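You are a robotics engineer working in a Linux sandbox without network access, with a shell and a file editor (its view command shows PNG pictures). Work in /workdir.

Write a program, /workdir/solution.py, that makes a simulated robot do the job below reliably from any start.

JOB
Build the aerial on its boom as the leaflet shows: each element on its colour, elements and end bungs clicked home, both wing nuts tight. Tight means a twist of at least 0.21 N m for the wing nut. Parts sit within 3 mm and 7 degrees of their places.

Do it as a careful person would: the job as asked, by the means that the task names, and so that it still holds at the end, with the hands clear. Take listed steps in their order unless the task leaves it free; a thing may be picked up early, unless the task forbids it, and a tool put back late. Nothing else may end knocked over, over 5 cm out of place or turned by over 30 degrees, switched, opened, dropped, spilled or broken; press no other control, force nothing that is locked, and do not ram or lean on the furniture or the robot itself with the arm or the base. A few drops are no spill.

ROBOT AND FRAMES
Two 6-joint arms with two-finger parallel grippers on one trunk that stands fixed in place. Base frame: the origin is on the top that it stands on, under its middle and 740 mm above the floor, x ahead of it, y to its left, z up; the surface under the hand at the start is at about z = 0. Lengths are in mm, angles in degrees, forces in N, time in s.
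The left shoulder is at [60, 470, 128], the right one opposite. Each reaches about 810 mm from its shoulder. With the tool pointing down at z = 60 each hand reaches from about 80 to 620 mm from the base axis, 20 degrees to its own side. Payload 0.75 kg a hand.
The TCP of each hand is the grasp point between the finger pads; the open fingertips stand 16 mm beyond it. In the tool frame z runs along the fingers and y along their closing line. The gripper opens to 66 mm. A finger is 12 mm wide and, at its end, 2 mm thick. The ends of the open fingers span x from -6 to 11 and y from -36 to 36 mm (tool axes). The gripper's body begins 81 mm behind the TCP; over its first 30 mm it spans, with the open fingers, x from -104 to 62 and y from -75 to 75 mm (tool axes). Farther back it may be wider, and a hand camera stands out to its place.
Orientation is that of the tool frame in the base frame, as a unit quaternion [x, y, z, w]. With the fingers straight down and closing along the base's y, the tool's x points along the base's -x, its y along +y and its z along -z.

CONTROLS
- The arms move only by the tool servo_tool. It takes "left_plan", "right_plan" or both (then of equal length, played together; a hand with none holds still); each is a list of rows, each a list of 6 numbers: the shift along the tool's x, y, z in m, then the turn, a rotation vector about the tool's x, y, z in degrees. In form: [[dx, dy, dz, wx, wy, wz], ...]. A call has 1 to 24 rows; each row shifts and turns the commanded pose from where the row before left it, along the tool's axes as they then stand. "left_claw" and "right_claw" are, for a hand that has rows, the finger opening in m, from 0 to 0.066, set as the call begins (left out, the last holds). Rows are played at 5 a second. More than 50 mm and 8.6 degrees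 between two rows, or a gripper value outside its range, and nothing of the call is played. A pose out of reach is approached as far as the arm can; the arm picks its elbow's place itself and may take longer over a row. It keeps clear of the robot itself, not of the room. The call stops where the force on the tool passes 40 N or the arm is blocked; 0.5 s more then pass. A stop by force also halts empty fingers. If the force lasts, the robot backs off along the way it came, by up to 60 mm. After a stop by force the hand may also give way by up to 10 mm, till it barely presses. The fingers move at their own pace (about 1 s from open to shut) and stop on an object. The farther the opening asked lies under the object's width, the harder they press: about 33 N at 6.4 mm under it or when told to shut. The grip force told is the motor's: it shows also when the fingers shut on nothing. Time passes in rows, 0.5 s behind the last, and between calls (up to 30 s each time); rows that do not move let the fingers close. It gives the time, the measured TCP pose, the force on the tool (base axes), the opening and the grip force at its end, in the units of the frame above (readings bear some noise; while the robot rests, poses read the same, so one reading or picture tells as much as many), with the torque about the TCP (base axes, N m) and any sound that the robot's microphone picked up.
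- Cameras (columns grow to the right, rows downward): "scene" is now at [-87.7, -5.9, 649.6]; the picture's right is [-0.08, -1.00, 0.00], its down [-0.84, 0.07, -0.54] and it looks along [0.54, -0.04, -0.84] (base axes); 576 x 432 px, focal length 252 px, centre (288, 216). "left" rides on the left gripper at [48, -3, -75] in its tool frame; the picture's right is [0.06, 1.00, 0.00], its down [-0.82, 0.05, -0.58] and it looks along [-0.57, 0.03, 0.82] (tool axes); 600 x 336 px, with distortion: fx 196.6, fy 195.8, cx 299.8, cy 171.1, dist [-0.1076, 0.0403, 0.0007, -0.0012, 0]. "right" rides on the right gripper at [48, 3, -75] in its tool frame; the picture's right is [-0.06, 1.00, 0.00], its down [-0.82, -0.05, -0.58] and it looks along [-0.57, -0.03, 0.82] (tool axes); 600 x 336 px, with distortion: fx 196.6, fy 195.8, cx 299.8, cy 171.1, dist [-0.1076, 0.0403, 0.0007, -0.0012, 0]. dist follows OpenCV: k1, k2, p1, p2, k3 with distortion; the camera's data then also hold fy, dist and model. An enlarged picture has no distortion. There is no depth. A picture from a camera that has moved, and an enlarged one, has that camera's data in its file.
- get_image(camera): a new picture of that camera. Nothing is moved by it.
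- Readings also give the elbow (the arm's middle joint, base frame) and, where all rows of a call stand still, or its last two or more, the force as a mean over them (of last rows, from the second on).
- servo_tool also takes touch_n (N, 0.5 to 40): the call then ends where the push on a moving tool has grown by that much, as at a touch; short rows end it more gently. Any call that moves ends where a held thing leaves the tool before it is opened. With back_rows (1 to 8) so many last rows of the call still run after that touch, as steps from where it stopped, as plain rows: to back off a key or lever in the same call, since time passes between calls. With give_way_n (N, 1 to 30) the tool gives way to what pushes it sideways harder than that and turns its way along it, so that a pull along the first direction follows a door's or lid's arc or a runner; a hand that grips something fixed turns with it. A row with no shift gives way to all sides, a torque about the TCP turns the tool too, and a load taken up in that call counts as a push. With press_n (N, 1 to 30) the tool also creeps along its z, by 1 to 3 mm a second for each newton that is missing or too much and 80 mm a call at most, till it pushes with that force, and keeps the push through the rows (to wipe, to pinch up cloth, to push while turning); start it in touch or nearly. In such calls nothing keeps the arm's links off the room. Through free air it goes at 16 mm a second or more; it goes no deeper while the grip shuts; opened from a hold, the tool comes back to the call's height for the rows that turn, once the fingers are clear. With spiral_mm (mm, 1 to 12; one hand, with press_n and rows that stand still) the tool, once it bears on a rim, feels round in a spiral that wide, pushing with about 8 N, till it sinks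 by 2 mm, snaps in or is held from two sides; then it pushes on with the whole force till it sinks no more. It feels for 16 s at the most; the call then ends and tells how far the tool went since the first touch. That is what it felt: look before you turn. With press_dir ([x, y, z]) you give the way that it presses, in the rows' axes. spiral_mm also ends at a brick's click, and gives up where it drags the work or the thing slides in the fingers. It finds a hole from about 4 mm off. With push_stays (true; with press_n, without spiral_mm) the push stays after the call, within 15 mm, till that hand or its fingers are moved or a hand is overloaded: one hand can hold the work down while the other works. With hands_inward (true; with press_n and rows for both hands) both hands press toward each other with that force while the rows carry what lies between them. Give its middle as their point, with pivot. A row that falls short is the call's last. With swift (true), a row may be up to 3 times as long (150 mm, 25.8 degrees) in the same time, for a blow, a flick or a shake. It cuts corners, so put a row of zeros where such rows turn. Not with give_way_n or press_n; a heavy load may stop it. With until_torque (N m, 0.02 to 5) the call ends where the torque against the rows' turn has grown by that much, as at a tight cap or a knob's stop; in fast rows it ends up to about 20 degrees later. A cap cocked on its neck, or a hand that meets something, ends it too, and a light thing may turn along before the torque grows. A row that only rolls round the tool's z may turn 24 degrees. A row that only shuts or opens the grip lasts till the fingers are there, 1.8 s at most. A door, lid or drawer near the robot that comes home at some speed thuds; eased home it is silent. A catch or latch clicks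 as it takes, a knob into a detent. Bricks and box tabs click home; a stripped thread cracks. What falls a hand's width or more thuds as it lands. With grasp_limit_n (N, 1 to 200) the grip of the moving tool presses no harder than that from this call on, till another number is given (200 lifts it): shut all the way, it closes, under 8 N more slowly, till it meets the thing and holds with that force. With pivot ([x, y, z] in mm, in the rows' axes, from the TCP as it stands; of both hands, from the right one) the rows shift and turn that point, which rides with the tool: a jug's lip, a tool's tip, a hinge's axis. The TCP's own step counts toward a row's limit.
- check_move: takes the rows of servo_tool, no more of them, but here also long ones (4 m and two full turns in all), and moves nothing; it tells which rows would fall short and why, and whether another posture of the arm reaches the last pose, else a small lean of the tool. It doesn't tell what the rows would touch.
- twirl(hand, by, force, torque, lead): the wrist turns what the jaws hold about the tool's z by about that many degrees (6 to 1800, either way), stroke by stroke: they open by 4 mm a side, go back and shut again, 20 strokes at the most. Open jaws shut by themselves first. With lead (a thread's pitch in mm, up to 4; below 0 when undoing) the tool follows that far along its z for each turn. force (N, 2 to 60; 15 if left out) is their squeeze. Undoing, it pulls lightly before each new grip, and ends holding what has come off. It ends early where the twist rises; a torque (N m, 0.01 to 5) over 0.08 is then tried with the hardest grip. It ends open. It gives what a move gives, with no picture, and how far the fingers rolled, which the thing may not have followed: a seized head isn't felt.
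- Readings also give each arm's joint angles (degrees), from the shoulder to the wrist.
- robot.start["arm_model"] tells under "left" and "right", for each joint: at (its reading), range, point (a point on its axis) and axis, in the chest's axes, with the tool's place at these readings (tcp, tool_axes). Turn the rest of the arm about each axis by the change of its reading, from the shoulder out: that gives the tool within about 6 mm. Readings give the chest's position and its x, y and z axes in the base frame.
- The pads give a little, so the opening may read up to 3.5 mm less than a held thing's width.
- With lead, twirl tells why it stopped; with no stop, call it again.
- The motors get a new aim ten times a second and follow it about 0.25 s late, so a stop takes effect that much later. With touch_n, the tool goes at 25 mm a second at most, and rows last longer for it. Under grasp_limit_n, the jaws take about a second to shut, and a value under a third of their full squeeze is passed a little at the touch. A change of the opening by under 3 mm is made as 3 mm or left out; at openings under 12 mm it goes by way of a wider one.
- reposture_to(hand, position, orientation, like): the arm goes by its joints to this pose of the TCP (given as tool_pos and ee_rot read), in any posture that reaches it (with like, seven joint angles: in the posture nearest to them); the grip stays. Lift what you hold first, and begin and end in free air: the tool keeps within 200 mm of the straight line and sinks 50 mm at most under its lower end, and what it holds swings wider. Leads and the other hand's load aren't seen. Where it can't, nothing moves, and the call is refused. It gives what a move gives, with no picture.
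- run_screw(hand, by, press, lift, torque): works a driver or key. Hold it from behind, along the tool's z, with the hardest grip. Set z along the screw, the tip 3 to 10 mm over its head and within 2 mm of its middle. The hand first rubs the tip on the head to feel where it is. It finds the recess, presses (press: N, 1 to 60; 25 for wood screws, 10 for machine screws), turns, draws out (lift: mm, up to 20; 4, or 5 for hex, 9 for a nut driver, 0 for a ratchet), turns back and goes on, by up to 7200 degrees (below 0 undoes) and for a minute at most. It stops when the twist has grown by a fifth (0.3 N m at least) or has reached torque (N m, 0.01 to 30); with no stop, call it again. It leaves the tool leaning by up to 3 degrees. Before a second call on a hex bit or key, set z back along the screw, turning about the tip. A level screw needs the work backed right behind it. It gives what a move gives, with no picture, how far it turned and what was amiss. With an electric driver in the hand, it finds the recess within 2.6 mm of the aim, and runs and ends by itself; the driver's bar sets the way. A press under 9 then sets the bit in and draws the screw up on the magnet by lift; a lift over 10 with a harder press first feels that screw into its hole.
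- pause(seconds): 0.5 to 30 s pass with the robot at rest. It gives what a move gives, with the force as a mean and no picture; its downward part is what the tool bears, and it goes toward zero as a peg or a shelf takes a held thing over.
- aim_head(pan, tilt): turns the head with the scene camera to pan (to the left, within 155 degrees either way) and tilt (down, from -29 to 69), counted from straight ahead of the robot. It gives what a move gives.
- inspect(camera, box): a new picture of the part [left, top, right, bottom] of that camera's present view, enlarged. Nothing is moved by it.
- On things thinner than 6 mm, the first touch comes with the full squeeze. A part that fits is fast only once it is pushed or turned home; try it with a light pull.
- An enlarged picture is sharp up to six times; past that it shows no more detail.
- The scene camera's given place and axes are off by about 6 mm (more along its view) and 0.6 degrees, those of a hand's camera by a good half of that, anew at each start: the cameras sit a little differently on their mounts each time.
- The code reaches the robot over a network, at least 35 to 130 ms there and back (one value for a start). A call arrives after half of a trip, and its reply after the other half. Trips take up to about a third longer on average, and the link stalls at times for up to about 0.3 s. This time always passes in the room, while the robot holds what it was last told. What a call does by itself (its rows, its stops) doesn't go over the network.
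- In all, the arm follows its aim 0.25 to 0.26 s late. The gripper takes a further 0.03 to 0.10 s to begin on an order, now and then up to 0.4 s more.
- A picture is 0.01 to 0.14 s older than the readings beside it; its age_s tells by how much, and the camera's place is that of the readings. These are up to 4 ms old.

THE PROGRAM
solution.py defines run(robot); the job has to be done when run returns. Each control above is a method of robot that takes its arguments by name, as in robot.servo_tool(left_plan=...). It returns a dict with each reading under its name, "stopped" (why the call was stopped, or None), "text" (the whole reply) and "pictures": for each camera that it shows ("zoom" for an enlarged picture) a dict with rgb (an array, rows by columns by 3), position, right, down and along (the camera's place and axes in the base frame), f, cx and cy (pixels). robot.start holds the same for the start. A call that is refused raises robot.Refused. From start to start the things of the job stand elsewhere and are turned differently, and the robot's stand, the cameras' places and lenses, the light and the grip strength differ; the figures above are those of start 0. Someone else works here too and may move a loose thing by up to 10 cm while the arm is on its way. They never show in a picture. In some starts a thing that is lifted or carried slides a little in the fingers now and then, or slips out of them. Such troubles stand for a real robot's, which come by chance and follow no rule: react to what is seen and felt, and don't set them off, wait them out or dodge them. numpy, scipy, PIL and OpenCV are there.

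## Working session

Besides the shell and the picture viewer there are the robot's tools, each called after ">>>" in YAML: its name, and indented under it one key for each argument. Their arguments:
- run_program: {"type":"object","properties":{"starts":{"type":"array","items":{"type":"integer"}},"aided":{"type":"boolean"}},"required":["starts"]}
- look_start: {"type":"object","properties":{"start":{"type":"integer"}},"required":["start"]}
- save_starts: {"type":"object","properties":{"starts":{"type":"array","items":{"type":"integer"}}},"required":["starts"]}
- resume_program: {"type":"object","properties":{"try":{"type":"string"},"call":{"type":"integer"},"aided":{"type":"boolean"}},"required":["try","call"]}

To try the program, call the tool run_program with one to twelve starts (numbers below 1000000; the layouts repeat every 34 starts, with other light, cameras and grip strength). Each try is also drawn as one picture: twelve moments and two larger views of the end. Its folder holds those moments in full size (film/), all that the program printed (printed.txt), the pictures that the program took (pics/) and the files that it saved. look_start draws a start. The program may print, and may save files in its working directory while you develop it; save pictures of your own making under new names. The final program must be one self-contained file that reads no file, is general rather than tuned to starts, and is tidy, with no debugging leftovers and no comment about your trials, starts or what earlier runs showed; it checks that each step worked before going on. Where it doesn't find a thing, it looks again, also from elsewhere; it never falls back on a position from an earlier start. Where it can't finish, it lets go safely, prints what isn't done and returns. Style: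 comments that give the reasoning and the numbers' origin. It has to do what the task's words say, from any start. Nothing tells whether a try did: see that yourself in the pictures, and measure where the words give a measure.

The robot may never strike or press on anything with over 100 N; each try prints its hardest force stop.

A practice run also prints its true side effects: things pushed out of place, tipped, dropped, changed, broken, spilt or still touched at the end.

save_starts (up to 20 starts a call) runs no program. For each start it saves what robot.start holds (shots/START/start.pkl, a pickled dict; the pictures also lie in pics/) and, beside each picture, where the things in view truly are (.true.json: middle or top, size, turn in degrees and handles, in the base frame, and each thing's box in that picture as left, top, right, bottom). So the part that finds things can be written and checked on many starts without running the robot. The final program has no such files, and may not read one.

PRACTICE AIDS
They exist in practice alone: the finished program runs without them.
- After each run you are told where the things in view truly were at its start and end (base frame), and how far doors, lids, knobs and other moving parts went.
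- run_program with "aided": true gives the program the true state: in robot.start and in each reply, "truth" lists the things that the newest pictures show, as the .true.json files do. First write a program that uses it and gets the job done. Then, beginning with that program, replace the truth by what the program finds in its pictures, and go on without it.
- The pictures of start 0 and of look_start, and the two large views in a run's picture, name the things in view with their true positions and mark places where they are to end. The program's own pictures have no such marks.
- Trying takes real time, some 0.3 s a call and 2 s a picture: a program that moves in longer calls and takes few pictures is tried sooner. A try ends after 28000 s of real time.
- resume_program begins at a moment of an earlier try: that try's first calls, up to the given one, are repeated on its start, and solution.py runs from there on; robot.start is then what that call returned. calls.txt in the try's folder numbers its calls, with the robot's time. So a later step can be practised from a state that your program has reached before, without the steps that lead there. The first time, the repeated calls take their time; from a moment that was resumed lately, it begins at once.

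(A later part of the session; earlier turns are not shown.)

```bash
cd /workdir && ls -la . src exp tools && wc -l src/*.py
```

```text
.:
total 140
drwxr-xr-x 10 agent agent  4096 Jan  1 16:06 .
drwxr-xr-x 22 root  root   4096 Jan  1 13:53 ..
drwxr-xr-x  2 agent agent  4096 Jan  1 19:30 __pycache__
drwxr-xr-x  2 agent agent  4096 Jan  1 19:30 exp
drwxr-xr-x  2 agent agent  4096 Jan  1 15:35 pics
drwxr-xr-x 57 agent agent  4096 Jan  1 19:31 runs
drwxr-xr-x 22 agent agent  4096 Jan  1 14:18 shots
-rw-r--r--  1 agent agent 94731 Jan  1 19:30 solution.py
drwxr-xr-x  2 agent agent  4096 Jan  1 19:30 src
drwxr-xr-x  3 agent agent  4096 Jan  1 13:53 start0
drwxr-xr-x  2 agent agent  4096 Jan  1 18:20 tools

exp:
total 140876
drwxr-xr-x  2 agent agent      4096 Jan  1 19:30 .
drwxr-xr-x 10 agent agent      4096 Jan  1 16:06 ..
-rw-r--r--  1 agent agent      1664 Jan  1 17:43 c1.py
-rw-r--r--  1 agent agent      2663 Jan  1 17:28 dbg.py
-rw-r--r--  1 agent agent      1210 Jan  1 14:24 e1.py
-rw-r--r--  1 agent agent       228 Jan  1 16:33 e10.py
-rw-r--r--  1 agent agent      3424 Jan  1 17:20 e11.py
-rw-r--r--  1 agent agent      2315 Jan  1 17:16 e12.py
-rw-r--r--  1 agent agent      2056 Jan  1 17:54 e13.py
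-rw-r--r--  1 agent agent      1833 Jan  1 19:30 e13lib.py
-rw-r--r--  1 agent agent       451 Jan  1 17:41 e14.py
-rw-r--r--  1 agent agent       497 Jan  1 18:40 e15.py
-rw-r--r--  1 agent agent      1472 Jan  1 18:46 e16.py
-rw-r--r--  1 agent agent      2159 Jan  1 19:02 e17.py
-rw-r--r--  1 agent agent      1816 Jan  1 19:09 e17lib.py
-rw-r--r--  1 agent agent      1350 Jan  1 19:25 e18.py
-rw-r--r--  1 agent agent       529 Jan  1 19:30 e19.py
-rw-r--r--  1 agent agent      1418 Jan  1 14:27 e2.py
-rw-r--r--  1 agent agent      1867 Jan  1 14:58 e3.py
-rw-r--r--  1 agent agent      1422 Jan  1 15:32 e4.py
-rw-r--r--  1 agent agent       811 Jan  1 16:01 e5.py
-rw-r--r--  1 agent agent       741 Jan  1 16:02 e6.py
-rw-r--r--  1 agent agent       860 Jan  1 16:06 e7.py
-rw-r--r--  1 agent agent      2006 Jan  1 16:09 e8.py
-rw-r--r--  1 agent agent      2064 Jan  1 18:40 e9.py
-rw-r--r--  1 agent agent       752 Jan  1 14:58 kin.py
-rw-r--r--  1 agent agent      2224 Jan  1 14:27 lib0.py
-rw-r--r--  1 agent agent      2343 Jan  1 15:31 m1.py
-rw-r--r--  1 agent agent      4416 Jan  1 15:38 m2.py
-rw-r--r--  1 agent agent      2077 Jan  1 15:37 m3.py
-rw-r--r--  1 agent agent      1442 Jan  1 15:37 m4.py
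-rw-r--r--  1 agent agent      2077 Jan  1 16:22 m5.py
-rw-r--r--  1 agent agent 144088873 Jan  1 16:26 m6.pkl
-rw-r--r--  1 agent agent      3655 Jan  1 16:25 m6.py
-rw-r--r--  1 agent agent       633 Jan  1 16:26 m7.py
-rw-r--r--  1 agent agent      1304 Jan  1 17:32 m8.py
-rw-r--r--  1 agent agent      1665 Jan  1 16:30 p1.py
-rw-r--r--  1 agent agent      2318 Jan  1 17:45 s1.py
-rw-r--r--  1 agent agent      2399 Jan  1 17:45 sv1.pkl
-rw-r--r--  1 agent agent      2240 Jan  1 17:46 sv6.pkl
-rw-r--r--  1 agent agent      1090 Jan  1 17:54 truth.py

src:
total 116
drwxr-xr-x  2 agent agent  4096 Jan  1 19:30 .
drwxr-xr-x 10 agent agent  4096 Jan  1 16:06 ..
-rw-r--r--  1 agent agent   176 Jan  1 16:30 00_head.py
-rw-r--r--  1 agent agent  1555 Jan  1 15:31 10_frames.py
-rw-r--r--  1 agent agent  5842 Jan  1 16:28 20_shape.py
-rw-r--r--  1 agent agent 10910 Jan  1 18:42 30_parts.py
-rw-r--r--  1 agent agent 11031 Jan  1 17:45 40_view.py
-rw-r--r--  1 agent agent 11794 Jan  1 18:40 50_arm.py
-rw-r--r--  1 agent agent  9012 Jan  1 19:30 60_plan.py
-rw-r--r--  1 agent agent  9633 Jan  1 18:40 65_survey.py
-rw-r--r--  1 agent agent 13374 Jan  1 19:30 70_bench.py
-rw-r--r--  1 agent agent  7308 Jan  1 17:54 80_fit.py
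-rw-r--r--  1 agent agent  5917 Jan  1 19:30 85_nuts.py

tools:
total 24
drwxr-xr-x  2 agent agent 4096 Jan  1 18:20 .
drwxr-xr-x 10 agent agent 4096 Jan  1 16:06 ..
-rwxr-xr-x  1 agent agent  202 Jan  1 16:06 build.sh
-rw-r--r--  1 agent agent 3279 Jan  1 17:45 dev.py
-rw-r--r--  1 agent agent  605 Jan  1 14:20 sheet.py
-rwxr-xr-x  1 agent agent   89 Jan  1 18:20 x.sh
    9 src/00_head.py
   54 src/10_frames.py
  111 src/20_shape.py
  223 src/30_parts.py
  200 src/40_view.py
  237 src/50_arm.py
  176 src/60_plan.py
  183 src/65_survey.py
  255 src/70_bench.py
  142 src/80_fit.py
  117 src/85_nuts.py
 1707 total
```

```bash
cd /workdir && cat src/00_head.py src/10_frames.py src/20_shape.py src/30_parts.py
```

```text
import collections
import functools
import itertools

import cv2
import numpy as np
from scipy.spatial import ConvexHull, cKDTree
from scipy.spatial.transform import Rotation


# ---------------------------------------------------------------------------------------------
# Frames: 4 x 4 matrices, in mm and degrees
# ---------------------------------------------------------------------------------------------

def shift(x=0.0, y=0.0, z=0.0):
    frame = np.eye(4)
    frame[:3, 3] = x, y, z
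    return frame


def turn(x=0.0, y=0.0, z=0.0):
    """The frame turned by the rotation vector (x, y, z)."""
    frame = np.eye(4)
    frame[:3, :3] = cv2.Rodrigues(np.radians([x, y, z], dtype=float))[0]
    return frame


def inv(frame):
    back = np.eye(4)
    back[:3, :3] = frame[:3, :3].T
    back[:3, 3] = -frame[:3, :3].T @ frame[:3, 3]
    return back


def carry(frame, points):
    return np.asarray(points, float) @ frame[:3, :3].T + frame[:3, 3]


def gap(frame, goal):
    """Shift and rotation vector, in base axes, that take one frame to another."""
    rotation = Rotation.from_matrix(goal[:3, :3] @ frame[:3, :3].T)
    return np.r_[goal[:3, 3] - frame[:3, 3], rotation.as_rotvec(degrees=True)]


def nudge(frame, step):
    """The frame moved by a gap: turned about its own origin, then shifted."""
    moved = turn(*step[3:]) @ frame
    moved[:3, 3] = frame[:3, 3] + step[:3]
    return moved


def apart(frame, goal):
    """Distance and angle between two frames."""
    step = gap(frame, goal)
    return np.linalg.norm(step[:3]), np.linalg.norm(step[3:])


def raised(frame, height):
    return shift(z=height) @ frame


DOWN = turn(y=180)                  # fingers straight down, closing along the base's y


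# ---------------------------------------------------------------------------------------------
# Shapes: unions of convex solids, for drawing edges and for finding collisions
# ---------------------------------------------------------------------------------------------

def box(xs, ys, zs, rounding=0.0):
    """Corners of a box, each side given as (from, to) or as a width about zero."""
    spans = [np.sort(s) if np.ndim(s) else np.array([-s / 2, s / 2]) for s in (xs, ys, zs)]
    corners = np.array(list(itertools.product(*spans)), float)
    if not rounding:
        return corners
    fan = np.array([d for d in itertools.product(range(3), repeat=3) if max(d) == 2], float)
    fan = fan[(fan == 0).any(1)]
    fan = np.unique(fan / np.linalg.norm(fan, axis=1)[:, None], axis=0)
    out = np.sign(corners - corners.mean(0))
    return np.vstack([c + rounding * s * (fan - 1) for c, s in zip(corners, out)])


def ring(centre, axis, radius, count=16):
    axis = np.asarray(axis, float) / np.linalg.norm(axis)
    u = np.cross(axis, np.eye(3)[np.argmin(abs(axis))])
    u /= np.linalg.norm(u)
    angle = np.linspace(0, 2 * np.pi, count, endpoint=False)[:, None]
    return np.asarray(centre) + radius * (np.cos(angle) * u + np.sin(angle) * np.cross(axis, u))


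def rod(start, end, radius, count=16):
    axis = np.subtract(end, start)
    return np.vstack([ring(start, axis, radius, count), ring(end, axis, radius, count)])


def plate(outline, axis, span):
    """An outline in the two other axes, drawn out along `axis`."""
    return np.vstack([np.insert(np.array(outline, float), axis, s, axis=1) for s in span])


class Shape:
    """Solids are (corner points, paint); marks are closed outlines drawn on a face."""

    def __init__(self, solids, marks=()):
        self.solids = [np.asarray(points, float) for points, _ in solids]
        self.paints = [paint for _, paint in solids]
        ends, normals, planes, glossy, first = [], [], [], [], 0
        for points, paint in zip(self.solids, self.paints):
            hull = ConvexHull(points)
            planes.append(np.unique(hull.equations.round(5), axis=0))
            for face, (corners, others) in enumerate(zip(hull.simplices, hull.neighbors)):
                for k, other in enumerate(others):
                    pair = hull.equations[[face, other], :3]
                    if face < other and pair[0] @ pair[1] < 0.9999:
                        ends.append(first + np.delete(corners, k))
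                        normals.append(pair)
                        glossy.append(paint == "rod")
            first += len(points)
        self.solid_edges = len(ends)
        for outline, normal in marks:
            count = len(outline)
            ends += [first + np.array([k, (k + 1) % count]) for k in range(count)]
            normals += [[normal, normal]] * count
            first += count
        self.corners = np.vstack(self.solids + [outline for outline, _ in marks])
        self.ends, self.normals = np.array(ends), np.array(normals, float)
        # Facets that meet at under 32 degrees stand for a curved face and show no edge.
        self.sharp = (self.normals[:, 0] * self.normals[:, 1]).sum(1) < 0.85
        self.sharp[self.solid_edges:] = True
        self.glossy = np.r_[glossy, np.zeros(len(ends) - len(glossy), bool)]
        self.planes = np.vstack(planes)
        self.starts = np.cumsum([0] + [len(p) for p in planes[:-1]])
        self.low, self.high = self.corners.min(0), self.corners.max(0)
        self.middle = (self.low + self.high) / 2
        self.radius = np.linalg.norm(self.high - self.middle)

    def hides(self, points, eye, margin=-0.15):
        """Which points (own frame) lie behind the shape, grown by `margin`, seen from `eye`."""
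        here = points @ self.planes[:, :3].T + self.planes[:, 3] - margin
        there = self.planes[:, :3] @ eye + self.planes[:, 3] - margin
        with np.errstate(divide="ignore", invalid="ignore"):
            crossing = here / (here - there)
        enter = np.where(here > 0, np.where(there > 0, 2.0, crossing), 0.0)
        leave = np.where((here <= 0) & (there > 0), crossing, 1.0)
        return (np.maximum.reduceat(enter, self.starts, 1)
                < np.minimum.reduceat(leave, self.starts, 1)).any(1)

    def distance(self, points):
        """A lower bound of each point's distance from the shape; below zero inside."""
        above = points @ self.planes[:, :3].T + self.planes[:, 3]
        return np.maximum.reduceat(above, self.starts, 1).min(1)

    def cloud(self, spacing):
        """Points over the whole surface, about `spacing` apart."""
        points = []
        for solid in self.solids:
            for a, b, c in solid[ConvexHull(solid).simplices]:
                count = int(np.linalg.norm([b - a, c - b, a - c], axis=1).max() / spacing) + 2
                u, v = np.array(np.triu_indices(count + 1))[..., None] / count
                points.append(a + v * (b - a) + u * (c - b))
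        points = np.vstack(points)
        return points[np.unique((points / spacing).round(), axis=0, return_index=True)[1]]

    def edge_points(self, eye, spacing):
        """Points along the outlines and creases that face `eye`: (edge number, share of it)."""
        a, b = self.corners[self.ends].transpose(1, 0, 2)
        facing = np.einsum("ijk,ik->ij", self.normals, eye - a) > 0
        shown = np.flatnonzero((facing[:, 0] != facing[:, 1]) | (facing[:, 0] & self.sharp))
        sight = (a[shown] + b[shown]) / 2 - eye
        length = np.linalg.norm(np.cross(b[shown] - a[shown], sight), axis=1)
        reach = np.r_[0, np.cumsum(length / np.linalg.norm(sight, axis=1))]
        along = np.arange(spacing / 2, reach[-1], spacing)
        k = np.searchsorted(reach, along) - 1
        return shown[k], (along - reach[k]) / (reach[k + 1] - reach[k])



# ---------------------------------------------------------------------------------------------
# The parts, measured from close pictures. Each has its origin under its hole (or its middle),
# z up and x along the boom, as it sits when the aerial is built.
# ---------------------------------------------------------------------------------------------

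SIDES = (1, -1)
UP = (0, 0, 1)
ELEMENT_LENGTHS = {"red": 176, "yellow": 164, "green": 152, "blue": 140, "white": 128}

# The boom's origin is on the table under its middle; x points to the white band.
BOOM_END, BOOM_TOP, BOOM_AXIS = 240.0, 45.0, 37.5
BANDS = {colour: -1.0 + 47.25 * k for k, colour in enumerate(ELEMENT_LENGTHS)}
LONG_STUD, SHORT_STUD = (-69.4, 83.0), (-183.2, 60.0)         # x, and the height of the tip


def element_shape(colour):
    half = ELEMENT_LENGTHS[colour] / 2
    solids = [(box(18, 22, (13.5, 24), 1.0), colour), (box(18, 22, (9, 13.5), 0.3), colour),
              (rod((0, 8 - half, 18.6), (0, half - 8, 18.6), 3), "rod")]
    for s in SIDES:
        leg = [(s * 11, 0), (s * 11, 9), (s * 8, 9), (s * 8, 2), (s * 9.5, 0)]
        solids += [(plate(leg, 0, (-9, 9)), colour),
                   (rod((0, s * (half - 8), 18.6), (0, s * half, 18.6), 3.2), colour)]
    return Shape(solids, [(ring((0, 0, 9), UP, 3.1), (0, 0, -1))])


def nut_shape():
    wing = np.array([(6, 2.45), (12, 5), (16.5, 13.1), (14.5, 18.1), (9.4, 17.6), (4.8, 9)])
    solids = [(rod((0, 0, 0), (0, 0, 9.1), 6.8, 24), "steel")]
    solids += [(plate(wing * (s, 1), 1, (-1.7, 1.7)), "steel") for s in SIDES]
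    return Shape(solids, [(ring((0, 0, 0), UP, 3.9), (0, 0, -1)), (ring((0, 0, 9.1), UP, 2.9), UP)])


def bung_shape():
    """Unlike the others, this has its origin under its head, with the spigot along z."""
    spigot = np.vstack([box(9.7, 9.7, (14, 22.2)), box(7.8, 7.8, (24.1, 24.2))[1::2]])
    return Shape([(box(17, 17, (0, 14), 1.5), "black"), (spigot, "black")])


def drilled_shape(width, height, paint):
    return Shape([(box(width, width, (0, height)), paint)], [(ring((0, 0, height), UP, 3.3), UP)])


def dipole_shape():
    solids = [(box(44, 44, (9, 13.5), 0.5), "black")]
    bend = np.radians(np.linspace(0, 180, 7))
    for s in SIDES:
        rib = (s * 14.2, s * 15.7)
        solids += [(box(44, (s * 8.3, s * 10.3), (0, 9)), "black"),
                   (box(24, rib, (13.5, 18)), "black"), (box(rib, 24, (13.5, 18)), "black"),
                   (rod((s * 14.1, -97.5, 10.4), (s * 14.1, 97.5, 10.4), 3), "rod")]
        arc = np.c_[14.1 * np.cos(bend), s * (97.5 + 14.1 * np.sin(bend)), np.full(7, 10.4)]
        solids += [(rod(a, b, 3, 12), "rod") for a, b in zip(arc, arc[1:])]
    return Shape(solids, [(ring((0, 0, 13.5), UP, 3.3), UP)])


def reflector_shape():
    solids = [(box((-18, 50), 22, (9, 13.5)), "black"),
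              (box((36.5, 46.5), 22, (13.5, 84), 1.0), "black")]
    solids += [(box((-18, 50), (s * 8, s * 11), (0, 9)), "black") for s in SIDES]
    for z in (22, 50, 78):
        solids.append((rod((41.5, -118, z), (41.5, 118, z), 3), "rod"))
        solids += [(rod((41.5, s * 118, z), (41.5, s * 125, z), 3.2), "black") for s in SIDES]
    return Shape(solids, [(ring((0, 0, 13.5), UP, 3.3), UP)])


def boom_shape():
    solids = [(box(2 * BOOM_END, 15, (30, BOOM_TOP), 0.4), "steel")]
    solids += [(rod((x, 0, BOOM_TOP), (x, 0, tip), 2.3), "steel")
               for x, tip in (LONG_STUD, SHORT_STUD)]
    for colour, x in BANDS.items():
        peg = np.vstack([rod((x, 0, BOOM_TOP), (x, 0, 47), 2.1), ring((x, 0, 49), UP, 1.3)])
        solids += [(box((x - 11.7, x + 11.7), 15.2, (29.9, 45.1)), colour), (peg, "steel")]
    mouth = 5.4 * np.array([(-1, -1), (1, -1), (1, 1), (-1, 1)]) + (0, BOOM_AXIS)
    return Shape(solids, [(plate(mouth, 0, (s * BOOM_END,)), (s, 0, 0)) for s in SIDES])


def cradle_shape():
    solids = [(box(450, 23.5, (0, 9.5), 1.0), "wood")]
    for s in SIDES:
        solids.append((box((s * 208, s * 224), 60, (0, 30), 1.0), "wood"))
        solids += [(box((s * 208, s * 224), (k * 9, k * 18), (30, 42)), "wood") for k in SIDES]
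    return Shape(solids)


def finger_solids(opening):
    """In the tool's frame: wedges whose tips, 10 mm wide, stand 16.5 mm beyond the TCP."""
    def section(side, z, xs, ys):
        return [(x, side * (opening / 2 + y), z) for x in xs for y in ys]
    return [(section(s, 16.5, (-2.6, 7.3), (0.1, 2)) + section(s, -53.4, (-27, 21), (6.9, 33.8)),
             "black") for s in SIDES]


@functools.cache
def hand_shape(opening):
    """The whole gripper, for keeping clear. All but the fingers has 4 mm added, as a small error
    of tilt counts for more back there."""
    root = [(-34, -58), (-27, -42), (29, -42), (36, -58), (26, -81), (-26, -81)]
    housing = [(-36, -108), (-83, -84), (-104, -94), (-110, -122), (-72, -146), (-36, -139)]
    camera = [(34, -80), (55, -68), (69, -84), (55, -103), (34, -98)]
    body = [plate(root, 1, (s * (opening / 2 + 3), s * (opening / 2 + 36))) for s in SIDES]
    body += [box((-40, 37), 158, (-132, -77)), plate(housing, 1, (-28, 28)),
             plate(camera, 1, (-20, 20)), box((-44, 58), 90, (-240, -128))]
    return Shape(finger_solids(opening) + [(points, "black") for points in body])


def leaflet_shape():
    """A folded card that stands on the table, its front toward -x."""
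    return Shape([(plate([(-96, 0), (96, 0), (0, 265)], 1, (-210, 210)), "white")])


# A hold is the tool's pose in the part's frame, and the width that the fingers close on.
# `use` is "mount" for the hold that fits the part, "move" for one that turns it over or hands
# it on, and "free" for one that only gets it out of a tight place.
Hold = collections.namedtuple("Hold", "tool width use")
FINGERTIPS = (2.3, 0, 16.5)         # the middle between their ends, in the tool's frame
X, Y, Z = np.eye(3)


def holds(tips, closing, approach, width, use="move", leans=()):
    """Both ways round of a hold whose fingertips end at `tips`. Leant about the closing line,
    it also reaches parts that lie far out or under something."""
    approach = approach / np.linalg.norm(approach)
    for across, lean in itertools.product((closing, -closing), (0, *leans)):
        tool = shift(*tips)
        tool[:3, :3] = np.column_stack([np.cross(across, approach), across, approach])
        tool = tool @ turn(*lean * Y * (across @ closing)) @ inv(shift(*FINGERTIPS))
        yield Hold(tool, width, "free" if lean else use)


class Kind:
    """What parts of one sort share. `folds` is how many turns about z look alike, and `rests`
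    are the turns that put each stable face down."""

    def __init__(self, shape, folds=1, rests=((0, 0, 0),), hold_lists=(), spacing=3.0, roll=0.0):
        self.shape, self.cloud, self.roll = shape, shape.cloud(spacing), roll
        main = Shape([(shape.solids[0], "")])
        self.core = main.middle + 0.7 * (main.cloud(4.0) - main.middle)
        self.alike = [turn(z=360 * k / folds) for k in range(folds)]
        self.holds = list(itertools.chain(*hold_lists))
        self.rests = []
        for rest in (turn(*angles) @ shift(*-shape.middle) for angles in rests):
            self.rests.append(raised(rest, -carry(rest, shape.corners)[:, 2].min()))

    def nearest(self, pose, like):
        """Of the poses that look the same as this one, the nearest to `like`."""
        return min((pose @ way for way in self.alike), key=lambda other: apart(other, like)[1])

    def resting_spread(self, pose):
        """How far a part on the table may be from a rough pose; a round one can `roll` too."""
        axis = np.r_[0, 0, 0, pose[:3, 2]]
        return np.diag(np.square([6, 6, 2, 1.5, 1.5, 6])) + self.roll ** 2 * np.outer(axis, axis)


# A part is turned over by a slanted hold: taken with the hand leaning 45 degrees one way, it is
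# put down with the hand leaning 45 degrees the other. Fingertips end 2 mm or more off the table.
LEANS = (18, -18, 32, -32)


def element_kind(colour):
    hold_lists = [holds((0, 0, 12), X, -Z, 18, "mount", LEANS),
                  holds((2.5, 0, 2), Y, -X - Z, 22), holds((-5, 0, 5.5), Y, -X, 22, leans=LEANS),
                  holds((-2, 0, 8), Y, Z - X, 22)]
    for along in (34, -34, 52, -52):
        hold_lists += [holds((-6, along, 18.6), Z, -X, 6, "free", (20, -20)),
                       holds((0, along, 11), X, -Z, 6, "free")]
    return Kind(element_shape(colour), 2, [(0, 0, 0), (0, -90, 0), (180, 0, 0)], hold_lists)


def nut_kind():
    """Pinched from tip to tip a wing nut rocks and shoots out. So it is mounted by its boss, and
    turned over by one wing, whose edges are parallel, 8.2 mm apart and 29 degrees off its axis."""
    hold_lists = [holds((0, 0, 2.5), Y, -Z, 13.6, "mount", LEANS)]
    for side in SIDES:
        across, _, along = turn(y=29 * side)[:3, :3].T
        middle = 3.95 * side * across
        hold_lists += [holds(middle + 14.5 * along - 1.5 * Y, across, -Y - 1.15 * along, 8.2),
                       holds(middle + 16.5 * along - 3.5 * Y, across, -Y, 8.2, leans=(20, -20))]
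    return Kind(nut_shape(), 2, [(0, 0, 0), (90, 0, 0), (119.5, 0, 0)], hold_lists, roll=12)


def bung_kind():
    return Kind(bung_shape(), 4, [(0, 0, 0), (90, 0, 0)],
                [holds((0, -5, 7), X, -Y, 17, "mount", LEANS), holds((0, -2, 5.5), X, -Y - Z, 17),
                 holds((0, 0, 3.5), X, -Z, 17, leans=LEANS)])


def drilled_kind(width, height, paint):
    return Kind(drilled_shape(width, height, paint), 4, [(0, 0, 0)],
                [holds((0, 0, 6), X, -Z, width, "mount", LEANS)])


def dipole_kind():
    return Kind(dipole_shape(), 2, hold_lists=[holds((0, 0, 4), Y, -Z, 44, "mount", (18, -18)),
                                               holds((0, 0, 5), X, -Z, 44, "free", LEANS)])


def reflector_kind():
    return Kind(reflector_shape(), hold_lists=[holds((41.5, 0, 62), X, -Z, 10, "mount", LEANS)])


class Thing:
    def __init__(self, name, kind, pose=None):
        self.name, self.kind, self.shape, self.pose = name, kind, kind.shape, pose
        self.seat = None                # its pose in the boom's frame, once it is mounted

    @property
    def middle(self):
        return carry(self.pose, self.shape.middle)


def all_things():
    """The parts in the leaflet's order, then what stays where it is."""
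    bung, nut = bung_kind(), nut_kind()
    kinds = {"first bung": bung, "second bung": bung}
    kinds.update({colour + " element": element_kind(colour) for colour in ELEMENT_LENGTHS})
    kinds.update({"dipole": dipole_kind(), "block": drilled_kind(26, 16.7, "brass"),
                  "cover": drilled_kind(41, 21.8, "orange"), "reflector": reflector_kind(),
                  "first nut": nut, "second nut": nut, "boom": Kind(boom_shape()),
                  "cradle": Kind(cradle_shape()), "leaflet": Kind(leaflet_shape(), spacing=8.0)})
    return {name: Thing(name, kind) for name, kind in kinds.items()}
```

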